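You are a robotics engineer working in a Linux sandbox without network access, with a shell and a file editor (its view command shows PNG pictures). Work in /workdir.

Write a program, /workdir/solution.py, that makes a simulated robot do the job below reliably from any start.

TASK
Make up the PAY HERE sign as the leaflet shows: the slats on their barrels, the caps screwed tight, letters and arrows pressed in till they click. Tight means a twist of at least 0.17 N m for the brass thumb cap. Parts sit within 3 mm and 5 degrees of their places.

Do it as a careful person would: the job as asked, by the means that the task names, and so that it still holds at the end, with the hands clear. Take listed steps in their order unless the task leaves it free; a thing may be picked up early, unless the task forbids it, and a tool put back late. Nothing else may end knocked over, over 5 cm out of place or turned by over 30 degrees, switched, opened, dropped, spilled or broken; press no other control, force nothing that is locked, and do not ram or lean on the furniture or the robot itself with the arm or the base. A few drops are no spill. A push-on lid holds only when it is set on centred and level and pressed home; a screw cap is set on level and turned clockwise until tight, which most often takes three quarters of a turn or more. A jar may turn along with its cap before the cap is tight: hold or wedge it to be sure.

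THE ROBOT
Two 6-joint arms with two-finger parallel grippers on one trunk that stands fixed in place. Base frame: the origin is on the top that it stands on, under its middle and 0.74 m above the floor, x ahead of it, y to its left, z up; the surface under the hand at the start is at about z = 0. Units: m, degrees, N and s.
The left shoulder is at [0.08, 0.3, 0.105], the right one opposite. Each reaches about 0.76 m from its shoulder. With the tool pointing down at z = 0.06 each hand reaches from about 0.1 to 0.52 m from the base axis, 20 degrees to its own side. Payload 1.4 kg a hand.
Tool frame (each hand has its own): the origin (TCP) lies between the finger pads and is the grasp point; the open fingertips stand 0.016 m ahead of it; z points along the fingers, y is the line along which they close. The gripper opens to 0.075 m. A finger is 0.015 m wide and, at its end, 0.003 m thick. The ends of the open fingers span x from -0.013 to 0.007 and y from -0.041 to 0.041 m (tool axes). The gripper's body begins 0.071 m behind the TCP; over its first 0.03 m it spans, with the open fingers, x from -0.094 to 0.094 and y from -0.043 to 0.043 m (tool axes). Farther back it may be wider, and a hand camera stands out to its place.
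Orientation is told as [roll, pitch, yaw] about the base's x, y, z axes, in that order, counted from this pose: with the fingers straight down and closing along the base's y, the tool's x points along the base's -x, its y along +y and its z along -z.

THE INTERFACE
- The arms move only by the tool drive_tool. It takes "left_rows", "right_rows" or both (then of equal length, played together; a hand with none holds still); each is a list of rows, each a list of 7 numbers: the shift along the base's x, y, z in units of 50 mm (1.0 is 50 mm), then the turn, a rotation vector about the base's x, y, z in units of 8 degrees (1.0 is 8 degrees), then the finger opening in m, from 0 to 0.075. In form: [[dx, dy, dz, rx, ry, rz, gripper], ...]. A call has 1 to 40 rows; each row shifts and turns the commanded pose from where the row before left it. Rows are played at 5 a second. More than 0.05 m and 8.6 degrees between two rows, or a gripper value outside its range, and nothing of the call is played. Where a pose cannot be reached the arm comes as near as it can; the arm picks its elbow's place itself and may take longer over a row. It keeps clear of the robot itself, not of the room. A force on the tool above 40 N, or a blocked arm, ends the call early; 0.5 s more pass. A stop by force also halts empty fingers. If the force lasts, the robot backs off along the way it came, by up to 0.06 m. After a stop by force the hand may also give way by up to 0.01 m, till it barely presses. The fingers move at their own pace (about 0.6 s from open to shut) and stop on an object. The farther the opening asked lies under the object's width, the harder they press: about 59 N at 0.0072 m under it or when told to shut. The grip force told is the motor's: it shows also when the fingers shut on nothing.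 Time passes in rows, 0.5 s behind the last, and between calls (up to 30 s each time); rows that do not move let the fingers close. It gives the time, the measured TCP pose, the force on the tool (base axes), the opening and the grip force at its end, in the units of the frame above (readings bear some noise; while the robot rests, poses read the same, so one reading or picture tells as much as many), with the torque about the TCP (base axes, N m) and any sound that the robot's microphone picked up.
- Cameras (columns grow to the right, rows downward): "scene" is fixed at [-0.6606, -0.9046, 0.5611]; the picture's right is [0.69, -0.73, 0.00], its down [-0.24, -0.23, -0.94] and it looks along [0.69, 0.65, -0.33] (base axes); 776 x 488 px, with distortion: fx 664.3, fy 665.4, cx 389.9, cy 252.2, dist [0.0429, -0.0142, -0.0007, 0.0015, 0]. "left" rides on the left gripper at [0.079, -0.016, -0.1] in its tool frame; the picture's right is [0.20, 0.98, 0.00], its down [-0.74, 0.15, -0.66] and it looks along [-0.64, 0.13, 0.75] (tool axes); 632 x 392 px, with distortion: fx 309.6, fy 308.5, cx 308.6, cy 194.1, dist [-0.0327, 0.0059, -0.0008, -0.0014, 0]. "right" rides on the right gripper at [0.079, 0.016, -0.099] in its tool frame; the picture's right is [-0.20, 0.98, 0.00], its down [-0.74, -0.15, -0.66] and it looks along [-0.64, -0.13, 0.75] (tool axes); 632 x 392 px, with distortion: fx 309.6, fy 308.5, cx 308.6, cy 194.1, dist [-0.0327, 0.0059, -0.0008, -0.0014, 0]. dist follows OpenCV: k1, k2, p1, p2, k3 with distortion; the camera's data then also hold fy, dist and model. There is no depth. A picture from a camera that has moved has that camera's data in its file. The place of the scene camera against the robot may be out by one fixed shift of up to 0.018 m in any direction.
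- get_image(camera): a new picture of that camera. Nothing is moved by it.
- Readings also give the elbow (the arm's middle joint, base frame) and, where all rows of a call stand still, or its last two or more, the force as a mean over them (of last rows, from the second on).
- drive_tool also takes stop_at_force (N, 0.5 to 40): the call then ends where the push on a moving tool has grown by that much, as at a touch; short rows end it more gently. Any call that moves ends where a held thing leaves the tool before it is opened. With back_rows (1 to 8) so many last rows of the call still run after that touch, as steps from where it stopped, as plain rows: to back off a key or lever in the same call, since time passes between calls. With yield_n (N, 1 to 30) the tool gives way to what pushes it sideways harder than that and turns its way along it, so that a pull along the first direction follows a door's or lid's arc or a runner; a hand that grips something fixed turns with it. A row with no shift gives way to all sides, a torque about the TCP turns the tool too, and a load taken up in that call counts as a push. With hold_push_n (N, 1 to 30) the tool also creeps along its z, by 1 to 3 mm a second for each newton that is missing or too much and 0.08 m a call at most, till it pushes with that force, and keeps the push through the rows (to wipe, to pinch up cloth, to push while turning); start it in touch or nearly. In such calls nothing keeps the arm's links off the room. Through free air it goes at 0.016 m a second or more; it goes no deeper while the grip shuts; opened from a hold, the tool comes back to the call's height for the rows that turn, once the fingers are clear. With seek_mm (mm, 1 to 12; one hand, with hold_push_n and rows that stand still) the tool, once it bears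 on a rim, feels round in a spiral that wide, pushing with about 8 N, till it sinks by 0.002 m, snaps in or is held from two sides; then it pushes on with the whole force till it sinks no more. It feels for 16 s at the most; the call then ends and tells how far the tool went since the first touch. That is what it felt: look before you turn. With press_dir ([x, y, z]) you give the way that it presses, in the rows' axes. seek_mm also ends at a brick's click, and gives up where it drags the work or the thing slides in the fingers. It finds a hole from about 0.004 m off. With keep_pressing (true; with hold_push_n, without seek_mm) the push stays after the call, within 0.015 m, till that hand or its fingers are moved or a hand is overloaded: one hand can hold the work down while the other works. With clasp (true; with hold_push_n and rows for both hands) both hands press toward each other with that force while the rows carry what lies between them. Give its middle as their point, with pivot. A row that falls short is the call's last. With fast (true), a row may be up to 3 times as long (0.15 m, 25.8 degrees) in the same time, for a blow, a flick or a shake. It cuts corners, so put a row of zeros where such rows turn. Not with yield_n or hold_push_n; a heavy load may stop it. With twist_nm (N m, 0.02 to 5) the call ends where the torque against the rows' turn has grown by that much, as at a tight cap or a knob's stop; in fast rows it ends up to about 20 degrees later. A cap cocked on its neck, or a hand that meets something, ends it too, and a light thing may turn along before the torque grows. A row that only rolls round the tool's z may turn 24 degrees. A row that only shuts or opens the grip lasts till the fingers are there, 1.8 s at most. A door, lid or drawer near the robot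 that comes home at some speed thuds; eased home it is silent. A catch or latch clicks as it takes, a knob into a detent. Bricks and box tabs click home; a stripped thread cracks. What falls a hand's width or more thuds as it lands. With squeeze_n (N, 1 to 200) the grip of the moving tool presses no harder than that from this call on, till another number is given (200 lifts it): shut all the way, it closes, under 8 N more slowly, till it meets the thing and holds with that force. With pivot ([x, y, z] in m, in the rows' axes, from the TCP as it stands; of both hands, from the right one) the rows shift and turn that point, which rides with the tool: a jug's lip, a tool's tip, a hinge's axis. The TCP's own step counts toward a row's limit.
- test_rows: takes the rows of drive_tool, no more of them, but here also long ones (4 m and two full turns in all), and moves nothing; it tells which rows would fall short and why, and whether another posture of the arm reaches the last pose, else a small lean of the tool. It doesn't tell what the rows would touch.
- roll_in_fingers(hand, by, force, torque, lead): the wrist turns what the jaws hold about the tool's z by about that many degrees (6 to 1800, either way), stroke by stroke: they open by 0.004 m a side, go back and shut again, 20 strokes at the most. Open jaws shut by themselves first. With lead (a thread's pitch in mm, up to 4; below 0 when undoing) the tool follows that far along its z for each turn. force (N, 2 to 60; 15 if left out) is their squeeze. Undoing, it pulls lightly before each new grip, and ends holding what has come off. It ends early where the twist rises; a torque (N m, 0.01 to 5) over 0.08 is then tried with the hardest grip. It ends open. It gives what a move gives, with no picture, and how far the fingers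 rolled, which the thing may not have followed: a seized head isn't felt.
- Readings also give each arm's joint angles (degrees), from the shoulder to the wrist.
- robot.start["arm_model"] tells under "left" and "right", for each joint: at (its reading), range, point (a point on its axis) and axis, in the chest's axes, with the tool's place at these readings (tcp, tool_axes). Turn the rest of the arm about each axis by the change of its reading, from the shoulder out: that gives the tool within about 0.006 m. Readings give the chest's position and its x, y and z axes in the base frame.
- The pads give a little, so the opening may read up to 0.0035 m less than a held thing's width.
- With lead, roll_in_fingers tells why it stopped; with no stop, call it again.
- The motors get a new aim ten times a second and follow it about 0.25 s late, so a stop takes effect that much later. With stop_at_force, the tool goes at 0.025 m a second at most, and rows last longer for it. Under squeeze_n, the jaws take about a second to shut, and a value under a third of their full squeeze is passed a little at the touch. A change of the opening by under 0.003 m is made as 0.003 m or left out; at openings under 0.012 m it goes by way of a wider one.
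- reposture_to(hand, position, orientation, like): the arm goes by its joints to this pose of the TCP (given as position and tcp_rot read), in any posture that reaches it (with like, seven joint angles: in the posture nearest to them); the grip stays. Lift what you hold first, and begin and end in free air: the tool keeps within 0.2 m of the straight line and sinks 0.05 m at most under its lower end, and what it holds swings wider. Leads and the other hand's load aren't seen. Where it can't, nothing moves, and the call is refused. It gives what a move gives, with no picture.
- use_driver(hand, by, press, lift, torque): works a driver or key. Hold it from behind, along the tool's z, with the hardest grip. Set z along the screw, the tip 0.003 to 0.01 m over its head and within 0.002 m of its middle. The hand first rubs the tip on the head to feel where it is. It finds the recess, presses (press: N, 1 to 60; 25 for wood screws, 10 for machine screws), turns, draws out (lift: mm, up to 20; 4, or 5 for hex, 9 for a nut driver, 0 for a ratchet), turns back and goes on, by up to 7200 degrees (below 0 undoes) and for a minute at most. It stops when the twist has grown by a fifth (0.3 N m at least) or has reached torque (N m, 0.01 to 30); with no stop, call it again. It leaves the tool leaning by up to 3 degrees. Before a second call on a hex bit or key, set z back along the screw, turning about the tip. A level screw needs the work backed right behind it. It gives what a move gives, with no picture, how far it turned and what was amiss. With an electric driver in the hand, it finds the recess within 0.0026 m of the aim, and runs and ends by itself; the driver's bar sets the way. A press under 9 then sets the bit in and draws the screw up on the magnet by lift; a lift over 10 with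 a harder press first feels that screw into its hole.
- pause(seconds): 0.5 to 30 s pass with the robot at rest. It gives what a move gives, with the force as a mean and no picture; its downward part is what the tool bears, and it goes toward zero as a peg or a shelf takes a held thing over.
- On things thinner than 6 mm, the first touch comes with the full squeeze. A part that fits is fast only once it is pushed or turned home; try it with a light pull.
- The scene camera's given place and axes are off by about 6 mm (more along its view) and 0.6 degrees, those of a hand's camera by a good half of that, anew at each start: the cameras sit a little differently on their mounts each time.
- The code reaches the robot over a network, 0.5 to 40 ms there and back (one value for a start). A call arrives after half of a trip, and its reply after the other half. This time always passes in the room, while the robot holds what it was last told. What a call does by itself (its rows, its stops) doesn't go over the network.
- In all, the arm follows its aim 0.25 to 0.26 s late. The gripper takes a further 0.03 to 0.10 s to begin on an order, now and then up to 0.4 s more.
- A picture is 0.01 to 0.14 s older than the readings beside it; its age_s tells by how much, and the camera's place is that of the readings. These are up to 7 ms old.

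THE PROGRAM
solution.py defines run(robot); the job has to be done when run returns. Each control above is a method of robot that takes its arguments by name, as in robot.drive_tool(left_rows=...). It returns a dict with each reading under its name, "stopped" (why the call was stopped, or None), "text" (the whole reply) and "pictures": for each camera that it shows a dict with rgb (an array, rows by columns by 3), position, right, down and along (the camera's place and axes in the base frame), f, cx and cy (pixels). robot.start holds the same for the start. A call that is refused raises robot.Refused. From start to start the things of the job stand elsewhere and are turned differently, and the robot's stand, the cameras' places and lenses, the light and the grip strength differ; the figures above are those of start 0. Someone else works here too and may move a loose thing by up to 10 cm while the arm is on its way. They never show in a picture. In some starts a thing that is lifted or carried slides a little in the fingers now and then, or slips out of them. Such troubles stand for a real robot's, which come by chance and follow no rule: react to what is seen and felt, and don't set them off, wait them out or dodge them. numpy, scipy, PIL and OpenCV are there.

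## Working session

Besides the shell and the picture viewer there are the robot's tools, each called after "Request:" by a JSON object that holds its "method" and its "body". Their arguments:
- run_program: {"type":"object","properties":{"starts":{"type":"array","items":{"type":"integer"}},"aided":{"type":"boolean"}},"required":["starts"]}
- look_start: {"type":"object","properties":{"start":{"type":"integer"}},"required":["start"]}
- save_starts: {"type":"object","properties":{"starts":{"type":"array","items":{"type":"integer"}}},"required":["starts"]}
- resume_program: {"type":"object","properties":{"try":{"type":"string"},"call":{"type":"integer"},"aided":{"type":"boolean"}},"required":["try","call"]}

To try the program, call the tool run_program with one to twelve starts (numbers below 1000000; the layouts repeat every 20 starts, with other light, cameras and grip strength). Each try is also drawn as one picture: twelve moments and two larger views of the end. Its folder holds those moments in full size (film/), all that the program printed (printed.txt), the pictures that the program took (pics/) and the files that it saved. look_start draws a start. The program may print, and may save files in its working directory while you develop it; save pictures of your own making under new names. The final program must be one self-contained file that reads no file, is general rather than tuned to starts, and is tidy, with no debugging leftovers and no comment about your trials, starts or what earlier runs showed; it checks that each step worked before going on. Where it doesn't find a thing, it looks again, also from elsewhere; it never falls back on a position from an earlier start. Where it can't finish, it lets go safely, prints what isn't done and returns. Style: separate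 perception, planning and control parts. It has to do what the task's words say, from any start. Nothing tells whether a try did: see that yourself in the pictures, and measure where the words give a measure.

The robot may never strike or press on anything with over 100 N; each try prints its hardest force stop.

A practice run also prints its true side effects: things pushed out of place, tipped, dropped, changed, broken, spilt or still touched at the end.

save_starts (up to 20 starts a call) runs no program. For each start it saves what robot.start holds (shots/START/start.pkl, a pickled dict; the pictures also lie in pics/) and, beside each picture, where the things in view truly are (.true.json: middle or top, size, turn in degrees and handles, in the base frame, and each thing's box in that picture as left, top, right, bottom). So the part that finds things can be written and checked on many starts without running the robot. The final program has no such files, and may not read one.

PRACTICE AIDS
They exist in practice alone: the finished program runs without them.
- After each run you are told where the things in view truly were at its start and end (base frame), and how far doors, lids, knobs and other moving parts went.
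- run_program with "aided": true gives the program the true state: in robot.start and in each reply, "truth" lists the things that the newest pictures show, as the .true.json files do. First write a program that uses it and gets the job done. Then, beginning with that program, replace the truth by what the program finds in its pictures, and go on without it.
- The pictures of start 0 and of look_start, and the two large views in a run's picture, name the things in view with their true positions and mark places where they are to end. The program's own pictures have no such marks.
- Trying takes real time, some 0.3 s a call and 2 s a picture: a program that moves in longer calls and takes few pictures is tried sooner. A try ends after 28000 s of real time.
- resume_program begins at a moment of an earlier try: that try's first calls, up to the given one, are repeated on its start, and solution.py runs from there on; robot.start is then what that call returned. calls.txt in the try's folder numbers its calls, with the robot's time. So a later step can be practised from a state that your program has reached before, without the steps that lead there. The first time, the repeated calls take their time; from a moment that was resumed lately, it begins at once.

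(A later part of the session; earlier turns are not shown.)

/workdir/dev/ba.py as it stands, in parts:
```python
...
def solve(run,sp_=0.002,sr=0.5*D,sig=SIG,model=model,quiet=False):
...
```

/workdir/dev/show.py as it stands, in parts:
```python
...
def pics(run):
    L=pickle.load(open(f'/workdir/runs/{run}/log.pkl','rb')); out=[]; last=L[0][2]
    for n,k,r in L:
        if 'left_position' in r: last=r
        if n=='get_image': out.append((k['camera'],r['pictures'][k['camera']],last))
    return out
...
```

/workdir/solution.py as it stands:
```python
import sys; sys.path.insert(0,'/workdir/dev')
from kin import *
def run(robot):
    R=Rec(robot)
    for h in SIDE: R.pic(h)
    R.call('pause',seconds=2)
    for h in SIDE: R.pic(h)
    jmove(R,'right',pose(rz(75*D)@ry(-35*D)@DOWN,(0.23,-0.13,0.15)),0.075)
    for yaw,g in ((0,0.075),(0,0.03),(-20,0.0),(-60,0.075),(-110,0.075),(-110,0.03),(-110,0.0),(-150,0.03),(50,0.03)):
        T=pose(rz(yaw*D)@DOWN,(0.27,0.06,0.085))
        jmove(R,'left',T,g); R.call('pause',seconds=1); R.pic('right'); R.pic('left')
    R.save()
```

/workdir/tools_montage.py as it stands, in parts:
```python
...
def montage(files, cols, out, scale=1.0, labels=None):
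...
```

```bash
mkdir -p /workdir/src; cd /workdir/src; cat > 10_geometry.py <<'E'
import itertools
from dataclasses import dataclass, field

import cv2
import numpy as np
from scipy.spatial.transform import Rotation

# =====================================================================
# Geometry
# =====================================================================

MM = 0.001
DEG = np.pi / 180
DOWN = np.diag([-1.0, 1.0, -1.0])   # tool axes with the fingers straight down


def rx(a):
    c, s = np.cos(a), np.sin(a)
    return np.array([[1, 0, 0], [0, c, -s], [0, s, c]])


def ry(a):
    c, s = np.cos(a), np.sin(a)
    return np.array([[c, 0, s], [0, 1, 0], [-s, 0, c]])


def rz(a):
    c, s = np.cos(a), np.sin(a)
    return np.array([[c, -s, 0], [s, c, 0], [0, 0, 1]])


def pose(rotation=None, position=(0, 0, 0)):
    T = np.eye(4)
    if rotation is not None:
        T[:3, :3] = rotation
    T[:3, 3] = position
    return T


def flat(x, y, z, yaw=0.0):
    return pose(rz(yaw), (x, y, z))


def inv(T):
    return pose(T[:3, :3].T, -T[:3, :3].T @ T[:3, 3])


def apply(T, points):
    return np.asarray(points) @ T[:3, :3].T + T[:3, 3]


def moved(T, shift):
    return pose(T[:3, :3], T[:3, 3] + shift)


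def raised(T, height):
    return moved(T, (0, 0, height))


def turn(vector):
    return cv2.Rodrigues(np.asarray(vector, float))[0]


def turn_vector(rotation):
    return Rotation.from_matrix(rotation).as_rotvec()


def step(v):
    """The pose change for a 6-vector of shift and rotation."""
    return pose(turn(v[3:]), v[:3])


def difference(A, B):
    """The 6-vector that leads from pose A to pose B, in A's axes."""
    T = inv(A) @ B
    return np.r_[T[:3, 3], turn_vector(T[:3, :3])]


def blend(A, B, share):
    return A @ step(difference(A, B) * share)


def skew(v):
    return np.array([[0, -v[2], v[1]], [v[2], 0, -v[0]], [-v[1], v[0], 0]])


def adjoint(T):
    """Carries a small pose change from T's own axes to those T is given in."""
    A = np.zeros((6, 6))
    A[:3, :3] = A[3:, 3:] = T[:3, :3]
    A[:3, 3:] = skew(T[:3, 3]) @ T[:3, :3]
    return A


def norm(v):
    return np.linalg.norm(v, axis=-1)


def wrap(angle):
    return (angle + np.pi) % (2 * np.pi) - np.pi


def yaw_of(T):
    return np.arctan2(T[1, 0] - T[0, 1], T[0, 0] + T[1, 1])


def tilt_of(T):
    return np.arccos(np.clip(T[2, 2], -1, 1))


def gap(A, B):
    """The level distance between two poses."""
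    return float(np.hypot(*(A[:2, 3] - B[:2, 3])))


def spread(shift, height, tilt, yaw):
    """Standard deviations of a pose, from millimetres and degrees."""
    return np.array([shift * MM, shift * MM, height * MM, tilt * DEG, tilt * DEG, yaw * DEG])


def circle(radius, count, centre=(0, 0)):
    a = np.arange(count) * 2 * np.pi / count
    return np.c_[np.cos(a), np.sin(a)] * radius + centre


def rectangle(length, width):
    return np.array([(-1, -1), (1, -1), (1, 1), (-1, 1)]) * (length / 2, width / 2)


def at_height(points, z):
    return np.c_[points, np.full(len(points), z)]


E
cat > 20_parts.py <<'E'
# =====================================================================
# The parts and the plan of the sign (the leaflet)
#
# Every part has its origin in the middle of its top face, with x to the
# right and y to the top of the finished sign.
# =====================================================================

PLATE_SIZE = (0.330, 0.168, 0.018)
SLAT_SIZE = (0.300, 0.056, 0.012)
STUD_X, STUD_Y, STUD_LENGTH, STUD_RADIUS = 0.136, 0.038, 0.040, 0.0038
BARREL_RADIUS, BARREL_HEIGHT, BORE_RADIUS = 0.010, 0.020, 0.0044
CAP_RADIUS, CAP_HEIGHT = 0.0125, 0.0145
LETTER_BODY, PEG_LENGTH, PEG_HOLE_RADIUS, END_HOLE_RADIUS = 0.012, 0.008, 0.0026, 0.0046
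PEGBOARD_HEIGHT = 0.012
LETTER_PITCH = 0.048
ROWS = {"oak": ("arrow", "P", "A", "Y", "arrow"), "walnut": ("H", "E", "R", "E")}
ROW_Y = {"oak": STUD_Y, "walnut": -STUD_Y}
STUDS = [(x, y) for y in (STUD_Y, -STUD_Y) for x in (-STUD_X, STUD_X)]

# Outlines in mm, anticlockwise round the material; then the two pegs.
OUTLINES = {
    "arrow": [[(0, -22), (17.1, -1.4), (6.2, -1.4), (6.2, 22), (-6.2, 22), (-6.2, -1.4), (-17.1, -1.4)]],
    "P": [[(-16, -22), (-5.6, -22), (-5.6, -5.3), (2, -5.3), (7.3, -4.4), (11.9, -1.6), (15, 3), (16, 8.4),
           (15, 13.7), (11.9, 18.3), (7.3, 21.1), (2, 22), (-16, 22)],
          [(-5.6, 3.7), (-5.6, 13), (2, 13), (5.3, 11.7), (6.6, 8.4), (5.3, 5), (2, 3.7)]],
    "A": [[(-19.2, -22), (-8.4, -22), (-6, -13.3), (6, -13.3), (8.4, -22), (19.2, -22), (5.8, 22), (-5.8, 22)],
          [(-3.5, -5.3), (0, 6.1), (3.5, -5.3)]],
    "Y": [[(-5.15, -22), (5.15, -22), (5.15, -3.1), (18.55, 22), (7.4, 22), (0, 8.9), (-7.4, 22), (-18.55, 22),
           (-5.15, -3.1)]],
    "H": [[(-16.3, -22), (-5.9, -22), (-5.9, -4.5), (5.9, -4.5), (5.9, -22), (16.3, -22), (16.3, 22), (5.9, 22),
           (5.9, 4.5), (-5.9, 4.5), (-5.9, 22), (-16.3, 22)]],
    "E": [[(-14.4, -22), (14.4, -22), (14.4, -13), (-4, -13), (-4, -4.5), (11.4, -4.5), (11.4, 4.5), (-4, 4.5),
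           (-4, 13), (14.4, 13), (14.4, 22), (-14.4, 22)]],
    "R": [[(-16.8, -22), (-6.4, -22), (-6.4, -5), (-2.6, -5), (5.4, -22), (16.8, -22), (7.7, -3.3), (11.6, -0.8),
           (14.4, 3.3), (15.4, 8.5), (14.4, 13.7), (11.3, 18.3), (6.7, 21.1), (1.4, 22), (-16.8, 22)],
          [(-6.4, 4), (-6.4, 13), (1.4, 13), (4.7, 11.7), (6, 8.5), (4.7, 5.3), (1.4, 4)]],
}
PEGS = {
    "arrow": [(0, 15), (0, -10)], "P": [(1.2, 17.5), (-10.8, -16)], "A": [(0, 14), (12, -16)],
    "Y": [(9.5, 16), (0, -16)], "H": [(-11, 15), (11, -15)], "E": [(6.8, 17.5), (-9.2, -16)],
    "R": [(-11.6, 16), (8.5, -16.2)],
}
OUTLINES = {kind: [np.array(ring) * MM for ring in rings] for kind, rings in OUTLINES.items()}
PEGS = {kind: np.array(pegs) * MM for kind, pegs in PEGS.items()}
LETTERS = tuple(OUTLINES)
BRASS = ("barrel", "cap")
SLATS = tuple(ROWS)
LEAN = {"A": 15 * DEG, "Y": 16 * DEG}   # these two tip over their pegs on a bare top
HEIGHT = {"plate": PLATE_SIZE[2], "barrel": BARREL_HEIGHT, "cap": CAP_HEIGHT,
          **dict.fromkeys(SLATS, SLAT_SIZE[2]), **dict.fromkeys(LETTERS, LETTER_BODY + PEG_LENGTH)}
NEEDED = {"barrel": 4, "cap": 4, "oak": 1, "walnut": 1,
          **{kind: sum(row.count(kind) for row in ROWS.values()) for kind in LETTERS}}


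def letter_x(slat, index):
    return (index - (len(ROWS[slat]) - 1) / 2) * LETTER_PITCH


def peg_holes(slat):
    return np.vstack([PEGS[kind] + (letter_x(slat, i), 0) for i, kind in enumerate(ROWS[slat])])


def footprint(kind):
    if kind in LETTERS:
        return OUTLINES[kind][0]
    if kind in BRASS:
        return circle(BARREL_RADIUS if kind == "barrel" else CAP_RADIUS, 16)
    return rectangle(*(PLATE_SIZE if kind == "plate" else SLAT_SIZE)[:2])


def corners(kind):
    """Points whose hull holds the part's body."""
    depth = LETTER_BODY if kind in LETTERS else HEIGHT[kind]
    return np.vstack([at_height(footprint(kind), 0), at_height(footprint(kind), -depth)])


def resting(kind, x, y, yaw, floor=0.0):
    """The pose in which a part comes to rest on a level top."""
    T = flat(x, y, floor + HEIGHT[kind], yaw)
    if kind not in LEAN:
        return T
    high, low = at_height(PEGS[kind], -HEIGHT[kind])
    axis = (low - high) / norm(low - high)
    hinge = pose(None, high + np.cross(axis, (0, 0, 1)) * 0.002)
    return T @ hinge @ pose(turn(axis * LEAN[kind])) @ inv(hinge)


E
cat > 30_arm.py <<'E'
# =====================================================================
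# The robot's model
# =====================================================================

SIDE = {"left": 1, "right": -1}
HANDS = tuple(SIDE)
OTHER = {"left": "right", "right": "left"}
BASE = {hand: np.array([0.06, 0.3 * side, 0.105]) for hand, side in SIDE.items()}
SHOULDER_OUT, UPPER_ARM, FOREARM, WRIST_LINK, ELBOW_BEND = 0.02, 0.26403, 0.25225, 0.074, 13.76 * DEG
TOOL = pose(np.array([[0, 0, 1], [0, 1, 0], [-1, 0, 0]]), (0.1663, 0, -0.044))
JOINT_AXIS = (2, 1, 1, 1, 2, 0)
JOINT_LOW = np.array([-145, -88, 12, -88, -88, -118]) * DEG
JOINT_HIGH = np.array([145, 118, 175, 88, 88, 118]) * DEG
MAX_OPENING = 0.075
FINGERTIP = 0.016
CAMERA_MOUNT = {
    hand: pose(Rotation.from_matrix(np.array([[0.2030 * s, 0.9792, 0], [-0.7387, 0.1531 * s, -0.6564],
                                              [-0.6427, 0.1333 * s, 0.7544]]).T).as_matrix(),
               (0.079, -0.0164 * s, -0.099))
    for hand, s in SIDE.items()}

# The edges of the finger on the +y side, from its tip up, with y counted from its pad.
FINGER_OUTER = np.array([(3, 2, 16), (5, 6, -8), (7, 24, -52), (7, 25, -66)]) * MM
FINGER_FRONT = np.array([(3, 0, 16), (5, 0, -8), (7, 4, -62)]) * MM
FINGER_BACK = np.array([(-6, 0, 16), (-12, 0, 2), (-62, 3, -52)]) * MM


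def joint_frames(hand, q):
    """The frames of the six joints and, last, the tool's."""
    links = (pose(rz(q[0]), BASE[hand]), pose(ry(q[1] - np.pi / 2), (SHOULDER_OUT, 0, 0)),
             pose(ry(q[2] - ELBOW_BEND), (UPPER_ARM, 0, 0)), pose(ry(q[3] + ELBOW_BEND), (FOREARM, 0, 0)),
             pose(rz(q[4]), (WRIST_LINK, 0, 0)), pose(rx(q[5])), TOOL)
    return list(itertools.accumulate(links, np.matmul))


def forward(hand, q):
    return joint_frames(hand, q)[-1]


def inverse(hand, T):
    """The joint angles for a tool pose, or None beyond the arm's length."""
    flange = T @ inv(TOOL)
    wrist = flange[:3, 3] - BASE[hand]
    swing = np.arctan2(wrist[1], wrist[0])
    R = rz(-swing) @ flange[:3, :3]
    sway, pitch = np.arcsin(np.clip(R[1, 0], -1, 1)), np.arctan2(-R[2, 0], R[0, 0])
    rest = rz(-sway) @ ry(-pitch) @ R
    r = np.hypot(wrist[0], wrist[1]) - SHOULDER_OUT - WRIST_LINK * np.cos(pitch)
    z = wrist[2] + WRIST_LINK * np.sin(pitch)
    cosine = (r * r + z * z - UPPER_ARM ** 2 - FOREARM ** 2) / (2 * UPPER_ARM * FOREARM)
    if abs(cosine) > 1:
        return None
    elbow = np.arccos(cosine)
    rise = np.arctan2(z, r) + np.arctan2(FOREARM * np.sin(elbow), UPPER_ARM + FOREARM * cosine)
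    return np.array([swing, np.pi / 2 - rise, elbow + ELBOW_BEND, pitch + rise - elbow - ELBOW_BEND, sway,
                     np.arctan2(rest[2, 1], rest[1, 1])])


def finger_points(points, side, opening):
    return (np.asarray(points) + (0, opening / 2, 0)) * (1, side, 1)


E
cat > 40_tracking.py <<'E'
# =====================================================================
# Perception: pictures, and fitting a model's edges to them
# =====================================================================

# Colour mixes that grow as an edge is crossed from the inside out; ANY takes every change.
RED_FALLS, RED_RISES, BLUE_FALLS = (-1, 0, 0), (1, 0, 0), (0, 0, -1)
REDNESS_FALLS, YELLOW_FALLS, LIGHT_RISES, ANY = (-0.7, 0.7, 0), (-0.5, -0.2, 0.7), (0.33, 0.33, 0.33), (0, 0, 0)


@dataclass
class Edges:
    """Points on a model's edges, with the edge's direction, its outside and its colour change."""
    points: np.ndarray
    along: np.ndarray
    outward: np.ndarray
    mix: np.ndarray

    def __len__(self):
        return len(self.points)

    def __getitem__(self, keep):
        return Edges(self.points[keep], self.along[keep], self.outward[keep], self.mix[keep])

    def mixed(self, mix):
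        return Edges(self.points, self.along, self.outward, np.broadcast_to(mix, self.points.shape))

    def facing(self, eye):
        """Which points have their side face turned to the eye."""
        sight = eye - self.points
        return np.sum(sight * self.outward, axis=1) / norm(sight)

    @staticmethod
    def join(parts):
        return Edges(*(np.vstack([getattr(p, name) for p in parts]) for name in ("points", "along", "outward", "mix")))


def line_edges(start, end, outward, spacing, mix, margin=0.0012):
    length = norm(end - start)
    margin = min(margin, length / 2)
    count = max(1, int((length - 2 * margin) / spacing + 1))
    along = (end - start) / length
    points = start + along * (margin + (np.arange(count)[:, None] + 0.5) / count * (length - 2 * margin))
    return Edges(points, *(np.tile(v, (count, 1)).astype(float) for v in (along, outward, mix)))


def ring_edges(ring, z, spacing, mix, margin=0.0012):
    ring = at_height(ring, z)
    return Edges.join([line_edges(a, b, np.cross(b - a, (0, 0, 1)) / norm(b - a), spacing, mix, margin)
                       for a, b in zip(ring, np.roll(ring, -1, axis=0))])


def circle_edges(centre, z, radius, count, mix):
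    outward = at_height(circle(1.0, count), 0)
    return Edges(outward * radius + (*centre, z), np.cross((0, 0, 1), outward), outward, np.tile(mix, (count, 1)))


def cylinder_sides(centre, top, bottom, radius, eye, mix):
    sight = eye[:2] - centre
    spread_angle = np.arccos(min(1.0, radius / max(norm(sight), 1e-6)))
    sides = []
    for sign in (-1, 1):
        outward = rz(np.arctan2(sight[1], sight[0]) + sign * spread_angle)[:, 0]
        sides.append(line_edges(outward * radius + (*centre, top), outward * radius + (*centre, bottom),
                                outward, 0.002, mix))
    return Edges.join(sides)


LETTER_EDGES = {kind: Edges.join([ring_edges(ring, 0, 0.0022, BLUE_FALLS) for ring in rings])
                for kind, rings in OUTLINES.items()}
SLAT_RIM = ring_edges(footprint("oak"), 0, 0.008, ANY, 0.003)
SLAT_HOLES = {slat: Edges.join([circle_edges(c, 0, PEG_HOLE_RADIUS, 8, RED_RISES) for c in peg_holes(slat)]
                               + [circle_edges((x, 0), 0, END_HOLE_RADIUS, 14, RED_RISES) for x in (-STUD_X, STUD_X)])
              for slat in SLATS}
PLATE_RIM = ring_edges(footprint("plate"), 0, 0.008, RED_RISES, 0.003)
TOP_MARKS = [np.array([(-4.6, 70), (4.6, 70), (0, 79.5)]) * MM + (x, 0) for x in (-0.0196, 0.0196)]
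PLATE_MARKS = Edges.join([ring_edges(mark, 0, 0.002, RED_FALLS, 0.002) for mark in TOP_MARKS])


def model_edges(kind, eye):
    """The edges of a part that show from the point eye, given in the part's axes."""
    if kind == "arrow":
        rim = LETTER_EDGES[kind]
        facing = rim.facing(eye)
        foot = Edges(rim.points - (0, 0, LETTER_BODY), rim.along, rim.outward, rim.mix)
        return Edges.join([rim[facing < -0.02].mixed(REDNESS_FALLS), rim[facing > 0.15].mixed(RED_FALLS),
                           foot[facing > 0.15].mixed(REDNESS_FALLS)])
    if kind in LETTERS:
        return LETTER_EDGES[kind]
    if kind in BRASS:
        radius, bevel = (BARREL_RADIUS, 0) if kind == "barrel" else (CAP_RADIUS, 0.0006)
        rim = circle_edges((0, 0), -bevel, radius - bevel / 2, 36, YELLOW_FALLS)
        foot = circle_edges((0, 0), bevel / 2 - HEIGHT[kind], radius, 36, YELLOW_FALLS)
        parts = [rim[rim.facing(eye) < 0], foot[foot.facing(eye) > 0.05],
                 cylinder_sides(np.zeros(2), -bevel, -HEIGHT[kind], radius, eye, YELLOW_FALLS)]
        if kind == "barrel":
            parts += [circle_edges((0, 0), 0, BORE_RADIUS, 20, RED_RISES), rim[rim.facing(eye) > 0.15].mixed(RED_FALLS)]
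        return Edges.join(parts)
    if kind in SLATS:
        facing = SLAT_RIM.facing(eye)
        against_top = YELLOW_FALLS if kind == "oak" else ANY
        return Edges.join([SLAT_HOLES[kind], SLAT_RIM[facing < -0.01].mixed(against_top),
                           SLAT_RIM[facing > 0.15].mixed(RED_FALLS)])
    facing = PLATE_RIM.facing(eye)
    studs = [circle_edges(c, STUD_LENGTH, STUD_RADIUS - 0.0008, 12, RED_FALLS) for c in STUDS]
    return Edges.join([PLATE_RIM[facing < -0.01], PLATE_RIM[facing > 0.15].mixed((0, -1, 0)), PLATE_MARKS] + studs)


def finger_edges(eye, opening):
    """The outline of both fingers, in the tool's axes."""
    parts = []
    for side in (-1, 1):
        outer = finger_points(FINGER_OUTER, side, opening)
        pad_shows = (eye[1] - side * opening / 2) * side < 0
        inner = finger_points(FINGER_BACK if pad_shows else FINGER_FRONT, side, opening)
        parts += [line_edges(a, b, (0, side, 0), 0.002, LIGHT_RISES, 0.002) for a, b in zip(outer[:2], outer[1:3])]
        if opening > 0.008:
            parts += [line_edges(a, b, (0, -side, 0), 0.003, LIGHT_RISES, 0.002) for a, b in zip(inner, inner[1:])]
    return Edges.join(parts)


class View:
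    """A hand camera's picture, with the arm's readings at that moment."""

    def __init__(self, hand, picture, opening, lag=0.0):
        self.hand, self.opening, self.lag = hand, opening, lag
        self.rgb = np.asarray(picture["rgb"], np.float32)
        self.size = self.rgb.shape[1::-1]
        self.focal = np.array([picture["f"], picture.get("fy", picture["f"])])
        self.centre = np.array([picture["cx"], picture["cy"]])
        self.dist = np.array(picture.get("dist", np.zeros(5)), float)
        axes = Rotation.from_matrix(np.c_[picture["right"], picture["down"], picture["along"]]).as_matrix()
        self.camera = pose(axes, picture["position"])   # as read; replaced by the estimate
        self.q = inverse(hand, self.camera @ inv(CAMERA_MOUNT[hand]))
        self.mount = CAMERA_MOUNT[hand]
        smooth = cv2.GaussianBlur(self.rgb, (0, 0), 0.8)
        self.slope = [cv2.Sobel(smooth, cv2.CV_32F, 1 - k, k, scale=1 / 8) for k in (0, 1)]

    @property
    def tool(self):
        return self.camera @ inv(self.mount)

    def project(self, points):
        """Pixels for points in the camera's axes; those far outside the picture stay outside."""
        depth = np.maximum(points[..., 2], 0.005)
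        x, y = points[..., 0] / depth, points[..., 1] / depth
        k1, k2, p1, p2 = self.dist[:4]
        r2 = np.minimum(x * x + y * y, 3.0)
        radial = 1 + k1 * r2 + k2 * r2 * r2
        xc, yc = np.clip(x, -2, 2), np.clip(y, -2, 2)
        u = x * radial + 2 * p1 * xc * yc + p2 * (r2 + 2 * xc * xc)
        v = y * radial + p1 * (r2 + 2 * yc * yc) + 2 * p2 * xc * yc
        return np.stack([u, v], axis=-1) * self.focal + self.centre

    def pixels(self, points):
        return self.project(apply(inv(self.camera), points))

    def sample(self, image, pixels, smooth=True):
        """The image's values at an array of pixels; zero outside."""
        grid = pixels.reshape(-1, 2).astype(np.float32)
        count = len(grid)
        grid = np.vstack([grid, np.zeros((-count % 1024, 2), np.float32)]).reshape(-1, 1024, 2)
        values = cv2.remap(image, grid, None, cv2.INTER_LINEAR if smooth else cv2.INTER_NEAREST)
        return values.reshape(-1, *image.shape[2:])[:count].reshape(pixels.shape[:-1] + image.shape[2:])

    def change(self, pixels, normals, mix):
        """How fast the colour mix grows along the normals."""
        slope = (self.sample(self.slope[0], pixels) * normals[..., :1]
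                 + self.sample(self.slope[1], pixels) * normals[..., 1:])
        return np.where(np.any(mix, axis=-1), np.sum(slope * mix, axis=-1), 0.5 * norm(slope))

    def blot(self, mask, points, grow=2):
        """Clears from the mask the hull of points given in the camera's axes."""
        if points[:, 2].min() > 0.01:
            hull = cv2.convexHull(np.clip(self.project(points), -3000, 3000).round().astype(np.int32))
            cv2.fillConvexPoly(mask, hull, 0)
            cv2.polylines(mask, [hull], True, 0, 2 * grow + 1)

    def open_area(self, grow=2):
        """The mask of what the gripper does not hide."""
        mask = np.zeros(self.rgb.shape[:2], np.uint8)
        mask[3:-3, 3:-3] = 1
        from_tool = inv(self.mount)
        tip = np.vstack([FINGER_OUTER[:2], FINGER_FRONT[:2], FINGER_BACK[:2]])
        root = np.vstack([FINGER_OUTER[1:], FINGER_FRONT[1:], FINGER_BACK[1:]])
        for side in (-1, 1):
            for piece in (tip, root):
                self.blot(mask, apply(from_tool, finger_points(piece, side, self.opening)), grow)
        rack = [(x, y, z) for x in (0.0, 0.012) for y in (-0.064, 0.064) for z in (-0.061, -0.09)]
        self.blot(mask, apply(from_tool, rack), grow)
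        return mask

    def trace(self, edges, X):
        """The pixels of a model's edges and their outward normals, for its pose X in the camera."""
        pixels = self.project(apply(X, edges.points))
        along = self.project(apply(X, edges.points + edges.along * 1e-4)) - pixels
        outward = self.project(apply(X, edges.points + edges.outward * 1e-4)) - pixels
        normals = along[:, ::-1] * (1, -1) / np.maximum(norm(along), 1e-9)[:, None]
        return pixels, normals * np.where(np.sum(normals * outward, axis=1) < 0, -1, 1)[:, None]


@dataclass
class Fit:
    """A model's pose in the camera; the picture alone says weight @ change + misfit = 0."""
    X: np.ndarray
    weight: np.ndarray
    misfit: np.ndarray
    found: float      # share of the visible edge points that were met
    shown: float      # share of the edge points that are visible
    count: int
    scatter: float    # pixels


def edge_search(view, pixels, normals, mix, reach):
    """Offsets along the normals to the nearest clear edges, and their strengths."""
    offsets = np.arange(-reach - 0.5, reach + 0.6, 0.5)
    lines = pixels[:, None] + normals[:, None] * offsets[:, None]
    aside = normals[:, None, ::-1] * (1, -1)
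    slope = sum(view.change(lines + k * aside, normals[:, None], mix[:, None]) for k in (-1, 0, 1)) / 3
    before, here, after = slope[:, :-2], slope[:, 1:-1], slope[:, 2:]
    merit = np.where((here >= before) & (here > after), np.sqrt(np.maximum(here, 0)), 0)
    best = np.argmax(merit * np.exp(-0.5 * (offsets[1:-1] / reach) ** 2), axis=1)
    rows = np.arange(len(best))
    last = len(offsets) - 1
    low, peak, high = (slope[rows, np.clip(best + k, 0, last)] for k in (-1, 1, 3))
    fine = np.clip(0.5 * (low - high) / np.minimum(low - 2 * peak + high, -1e-6), -0.5, 0.5)
    return offsets[best + 1] + fine, merit[rows, best] ** 2


def fit_edges(view, edges_from, start, sigma, mask, reaches=(6, 3, 2, 1.5), prior=None):
    """Fits a model to the picture from the pose start; prior and sigma say what is known without it."""
    X, prior = start, start if prior is None else prior
    belief = np.diag(1 / sigma) if np.ndim(sigma) == 1 else np.linalg.cholesky(np.linalg.inv(sigma)).T
    belief = np.block([[belief, np.zeros((6, 1))], [np.zeros((1, 6)), 1 / 0.2]])
    for reach in reaches:
        edges = edges_from(inv(X)[:3, 3])
        pixels, normals = view.trace(edges, X)
        seen = (view.sample(mask, pixels, False) > 0) & (apply(X, edges.points)[:, 2] > 0.02)
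        if seen.sum() < 10:
            return None
        edges, pixels, normals = edges[seen], pixels[seen], normals[seen]
        offset, strength = edge_search(view, pixels, normals, edges.mix, reach)
        clear = np.clip((strength - 0.8) / 2.5, 0, 1)
        target = pixels + normals * offset[:, None]
        noise = 0.25 * np.sqrt(max(1.0, clear.sum() / 40))
        bloom = 0.0
        for width in (reach, max(0.5 * reach, 0.9), max(0.35 * reach, 0.8)):
            inside = apply(X, edges.points)
            residual = np.sum(normals * (view.project(inside) - target), axis=1) + bloom
            pull = normals * view.focal / inside[:, 2:]
            pull = np.c_[pull, -np.sum(pull * inside[:, :2], axis=1) / inside[:, 2]] @ X[:3, :3]
            w = np.sqrt(clear) * np.clip(1 - (residual / (1.5 * width)) ** 2, 0, 1) / noise
            J = np.c_[pull, np.cross(edges.points, pull), np.ones(len(w))] * w[:, None]
            off = np.r_[difference(prior, X), bloom]
            change = -np.linalg.solve(J.T @ J + belief.T @ belief, J.T @ (residual * w) + belief.T @ belief @ off)
            X, bloom = X @ step(change[:6]), bloom + change[6]
    residual = residual + (J @ change) / np.maximum(w, 1e-9)
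    rows = np.vstack([np.c_[J[:, 6], J[:, :6], residual * w], np.r_[belief[6, 6], np.zeros(6), belief[6, 6] * bloom]])
    reduced = np.linalg.qr(rows, mode="r")[1:7, 1:]
    met = (clear > 0.2) & (np.abs(residual) < 0.9)
    scatter = float(np.sqrt(np.mean(residual[met] ** 2))) if met.any() else 9.0
    return Fit(X, reduced[:, :6], reduced[:, 6], float(met.mean()), float(seen.mean()), int(met.sum()), scatter)


def best_match(view, edges_from, candidates, mask, soft=5.0):
    """The candidate pose (in the camera) whose edges meet the picture's best, and its score from 0 to 1."""
    candidates = np.asarray(candidates)
    edges = edges_from(inv(candidates[len(candidates) // 2])[:3, 3])
    edges = edges[::max(1, len(edges) // 70)]
    turns, shifts = candidates[:, :3, :3].transpose(0, 2, 1), candidates[:, None, :3, 3]
    pixels, along, outward = (view.project(p @ turns + shifts) for p in (
        edges.points, edges.points + edges.along * 1e-4, edges.points + edges.outward * 1e-4))
    normals = (along - pixels)[..., ::-1] * (1, -1)
    normals /= np.maximum(norm(normals), 1e-9)[..., None]
    normals *= np.sign(np.sum(normals * (outward - pixels), axis=-1))[..., None]
    seen = view.sample(mask, pixels, False) > 0
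    merit = np.clip(np.tanh(view.change(pixels, normals, edges.mix) / soft), -0.3, 1)
    score = np.sum(merit * seen, axis=1) / np.maximum(seen.sum(axis=1), max(8, 0.7 * seen.sum(axis=1).max()))
    return candidates[np.argmax(score)], float(score.max())


def jiggled(T, shift, pace, yaws=(0.0,)):
    """Poses on a grid round T, shifted in its own plane and turned about its own z."""
    steps = np.arange(-round(shift / pace), round(shift / pace) + 1) * pace
    turned = np.array([T @ pose(rz(yaw)) for yaw in yaws])
    poses = np.repeat(turned[None], len(steps) ** 2, axis=0)
    poses[:, :, :3, 3] += (np.array(list(itertools.product(steps, steps))) @ T[:3, :2].T)[:, None]
    return poses.reshape(-1, 4, 4)


E
cat > ../build.py <<'E'
import glob,sys
src=''.join(open(f).read() for f in sorted(glob.glob('/workdir/src/[0-9]*.py')))
open('/workdir/dev/sol.py','w').write(src)
if len(sys.argv)>1 and sys.argv[1]=='final': open('/workdir/solution.py','w').write(src.rstrip()+'\n')
E
cd ../dev; python3 ../build.py; cat > fingerfit.py <<'E'
import sol,pickle,sys; from sol import *; from show import pics,montage
from scipy.optimize import least_squares
np.set_printoptions(precision=2,suppress=True,linewidth=150)
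groups=[]
for i in range(20):
    s=pickle.load(open(f'../shots/{i}/start.pkl','rb'))
    for h in HANDS:
        g=[View(h,s['pictures'][h],s[h+'_width'])]
        if i in(3,8,9,12):
            P=[x for x in pics(f'005_start{i}') if x[0]==h]
            g+=[View(h,p,r[h+'_width']) for k,(a,p,r) in enumerate(P) if r[h+'_width']>0.005 or k%9==1]
        groups.append(g)
mounts=[np.zeros(6) for g in groups]; SG=np.r_[[2*MM]*3,[0.2*DEG]*3]
def getp(): return np.r_[sol.FINGER_OUTER[:3].ravel(),sol.FINGER_FRONT.ravel(),sol.FINGER_BACK.ravel()]
def setp(v): sol.FINGER_OUTER[:3]=v[:9].reshape(3,3);sol.FINGER_FRONT[:]=v[9:18].reshape(3,3);sol.FINGER_BACK[:]=v[18:].reshape(3,3)
def segs(v,w,eye):
    out=[]
    for side in(-1,1):
        pad=(eye[1]-side*w/2)*side<0; o=18 if pad else 9
        out+=[(side,0,3,side),(side,3,6,side)]+([(side,o,o+3,-side),(side,o+3,o+6,-side)] if w>0.008 else [])
    return out
p0=getp(); p=p0.copy()
for reach in (14,8,5,3,2,2):
    data=[]
    for gi,g in enumerate(groups):
        for v in g:
            X=inv(CAMERA_MOUNT[v.hand]@step(mounts[gi])); rows=[]
            for side,a,b,o in segs(p,v.opening,inv(X)[:3,3]):
                A,B=finger_points(p[a:a+3],side,v.opening),finger_points(p[b:b+3],side,v.opening)
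                e=line_edges(A,B,(0,o,0),0.003,LIGHT_RISES,0.003); px,n=v.trace(e,X); off,st=edge_search(v,px,n,e.mix,reach)
                t=norm(e.points-A)/norm(B-A); k=(st>3)&(px[:,1]<300)
                rows.append(np.c_[np.full(len(t),side),np.full(len(t),a),np.full(len(t),b),t,px+n*off[:,None],n][k])
            # tip
            for side in(-1,1):
                A,B=finger_points(p[0:3],side,v.opening),finger_points(p[9:12],side,v.opening)
                e=Edges(np.array([(A+B)/2]),np.array([[0,1.,0]]),np.array([[0,0,1.]]),np.array([LIGHT_RISES])); px,n=v.trace(e,X); off,st=edge_search(v,px,n,e.mix,reach)
                rows.append(np.repeat(np.c_[side,0,9,0.5,px+n*off[:,None],n][st>3],3,0))
            data.append((gi,v,np.vstack(rows)))
    def res1(pp,m,v,d):
        a=d[:,1].astype(int)[:,None]+np.arange(3);b=d[:,2].astype(int)[:,None]+np.arange(3)
        Y=pp[a]*(1-d[:,3:4])+pp[b]*d[:,3:4]; Y[:,1]=(Y[:,1]+v.opening/2)*d[:,0]
        return np.sum((v.project(apply(inv(CAMERA_MOUNT[v.hand]@step(m)),Y))-d[:,4:6])*d[:,6:8],1)
    for it in range(4):
        N=27+6*len(groups); H=np.zeros((N,N));gr=np.zeros(N); allr=[]
        for gi,v,d in data:
            r=res1(p,mounts[gi],v,d); J=np.zeros((len(r),33))
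            for k in range(33):
                e=np.zeros(33);e[k]=1e-6;J[:,k]=(res1(p+e[:27],mounts[gi]+e[27:],v,d)-r)/1e-6
            w=1/(1+(r/(reach/4))**2)/0.5**2; ix=np.r_[np.arange(27),27+6*gi+np.arange(6)]
            H[np.ix_(ix,ix)]+=J.T@(J*w[:,None]);gr[ix]+=J.T@(r*w);allr.append(r)
        ps=np.full(27,1.0*MM); ps[[10,13,19]]=0.1*MM
        s=np.r_[ps,np.tile(SG,len(groups))]; x=np.r_[p-p0,np.concatenate(mounts)]
        d=-np.linalg.solve(H+np.diag(1/s**2),gr+x/s**2); p+=d[:27]; mounts=[m+d[27+6*k:33+6*k] for k,m in enumerate(mounts)]
    print(reach,np.median(abs(np.concatenate(allr))),np.mean(abs(np.concatenate(allr))<1))
print(p.reshape(-1,3)*1000); M=np.array(mounts)/np.r_[[MM]*3,[DEG]*3]; print(M.mean(0),M.std(0)); print(M[[6,7,16,17,18,19,24,25]])
setp(p); ims=[]
for gi,k in ((0,0),(5,0),(24,5),(25,3)):
    v=groups[gi][k]; v.mount=CAMERA_MOUNT[v.hand]@step(mounts[gi]); im=np.clip(255*(v.rgb[...,::-1]/255)**0.6,0,255).astype(np.uint8); m=v.open_area(1)
    im[(m==0)&(cv2.dilate(m,np.ones((3,3)))>0)]=(0,0,255); ims.append(im[100:])
montage(ims,2,'../tmp/a.png',scale=1.2)
E
python3 fingerfit.py
```

```text
14 0.4037815417465256 0.8076521739130434
8 0.2781043385965435 0.8899045020463847
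5 0.2624251412927339 0.8862421566349059
3 0.23910108138428027 0.8831353919239905
2 0.21295107428772586 0.8904109589041096
2 0.2015956642186388 0.8943814805883772
[[  6.54   1.99  15.84]
 [  7.37   6.45 -13.01]
 [  7.94  22.44 -52.62]
 [  5.23  -0.31  15.05]
 [  4.44   0.1   -5.6 ]
 [  5.08   3.33 -62.06]
 [ -5.6   -0.    15.67]
 [-16.55  -0.18   2.97]
 [-63.55   2.7  -50.63]]
[-0.18  0.03  0.35  0.04  0.02 -0.03] [1.84 1.63 3.64 0.19 0.33 0.19]
[[ 1.74  0.53  4.22 -0.05 -0.22 -0.3 ]
 [-2.27 -0.81 -0.15  0.11  0.61  0.07]
 [ 2.31  0.22 -0.16 -0.09 -0.24 -0.17]
 [-0.85 -2.14  5.32  0.25  0.41  0.04]
 [-0.03 -1.06  4.78 -0.04 -0.32 -0.36]
 [-1.89  2.34 -3.29  0.48  0.5  -0.23]
 [ 5.29 -1.15  2.46 -0.17 -0.24  0.15]
 [ 1.02  1.33  0.43 -0.25  0.91  0.14]]
```

View /workdir/tmp/a.png

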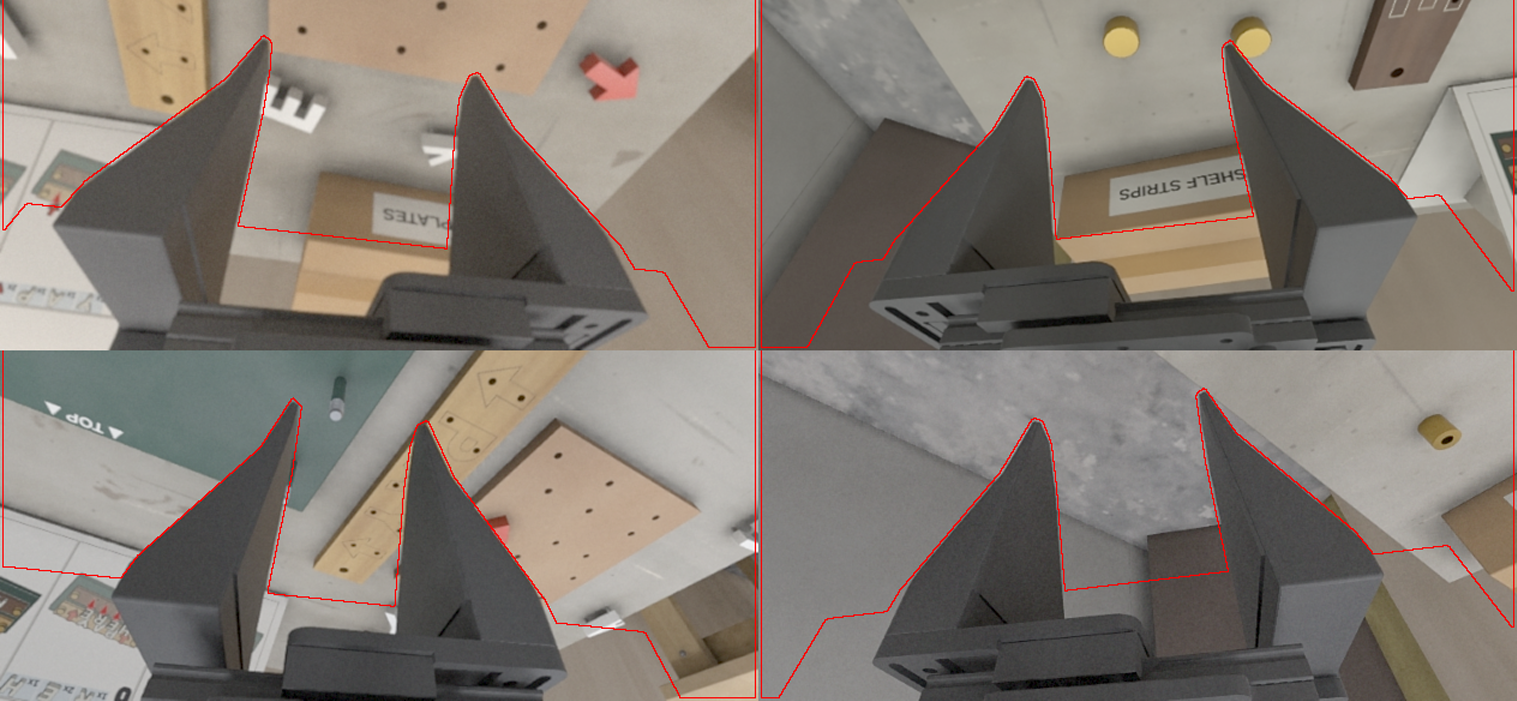

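```bash
cd /workdir/dev; python3 - <<'E'
s=open('../src/30_arm.py').read()
a=s.index('FINGER_OUTER =');b=s.index('def joint_frames')
s=s[:a]+'''FINGER_OUTER = np.array([(6.5, 2.0, 15.8), (7.4, 6.45, -13.0), (7.9, 22.4, -52.6), (7.9, 23.5, -66)]) * MM
FINGER_FRONT = np.array([(5.2, -0.3, 15.1), (4.4, 0.1, -5.6), (5.1, 3.3, -62.1)]) * MM
FINGER_BACK = np.array([(-5.6, 0, 15.7), (-16.5, -0.2, 3.0), (-63.5, 2.7, -50.6)]) * MM


'''+s[b:]
open('../src/30_arm.py','w').write(s)
s=open('../src/40_tracking.py').read()
s=s.replace("rack = [(x, y, z) for x in (0.0, 0.012) for y in (-0.064, 0.064) for z in (-0.061, -0.09)]","half = max(0.045, self.opening / 2 + 0.026)\n        rack = [(x, y, z) for x in (0.0, 0.009) for y in (-half, half) for z in (-0.064, -0.09)]")
s=s.replace("""            parts += [line_edges(a, b, (0, -side, 0), 0.003, LIGHT_RISES, 0.002) for a, b in zip(inner, inner[1:])]
    return Edges.join(parts)""","""            parts += [line_edges(a, b, (0, -side, 0), 0.003, LIGHT_RISES, 0.003) for a, b in zip(inner, inner[1:])]
        tip = finger_points([(FINGER_OUTER[0] + FINGER_FRONT[0]) / 2] * 3, side, opening)
        parts.append(Edges(tip, *(np.tile(v, (3, 1)) for v in ((0, 1.0, 0), (0, 0, 1.0), LIGHT_RISES))))
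    edges = Edges.join(parts)
    return edges[edges.points[:, 2] > -0.045]""")
open('../src/40_tracking.py','w').write(s)
E
python3 ../build.py; python3 - <<'E'
from sol import *; import pickle; from show import montage
ims=[]
for i in range(20):
    s=pickle.load(open(f'../shots/{i}/start.pkl','rb'))
    for h in HANDS: ims.append(s['pictures'][h]['rgb'][::-1,::-1,::-1][50:])
montage(ims,6,'../tmp/a.png',scale=0.42,labels=[i//2 for i in range(40)])
E
```

```text
(no output)
```

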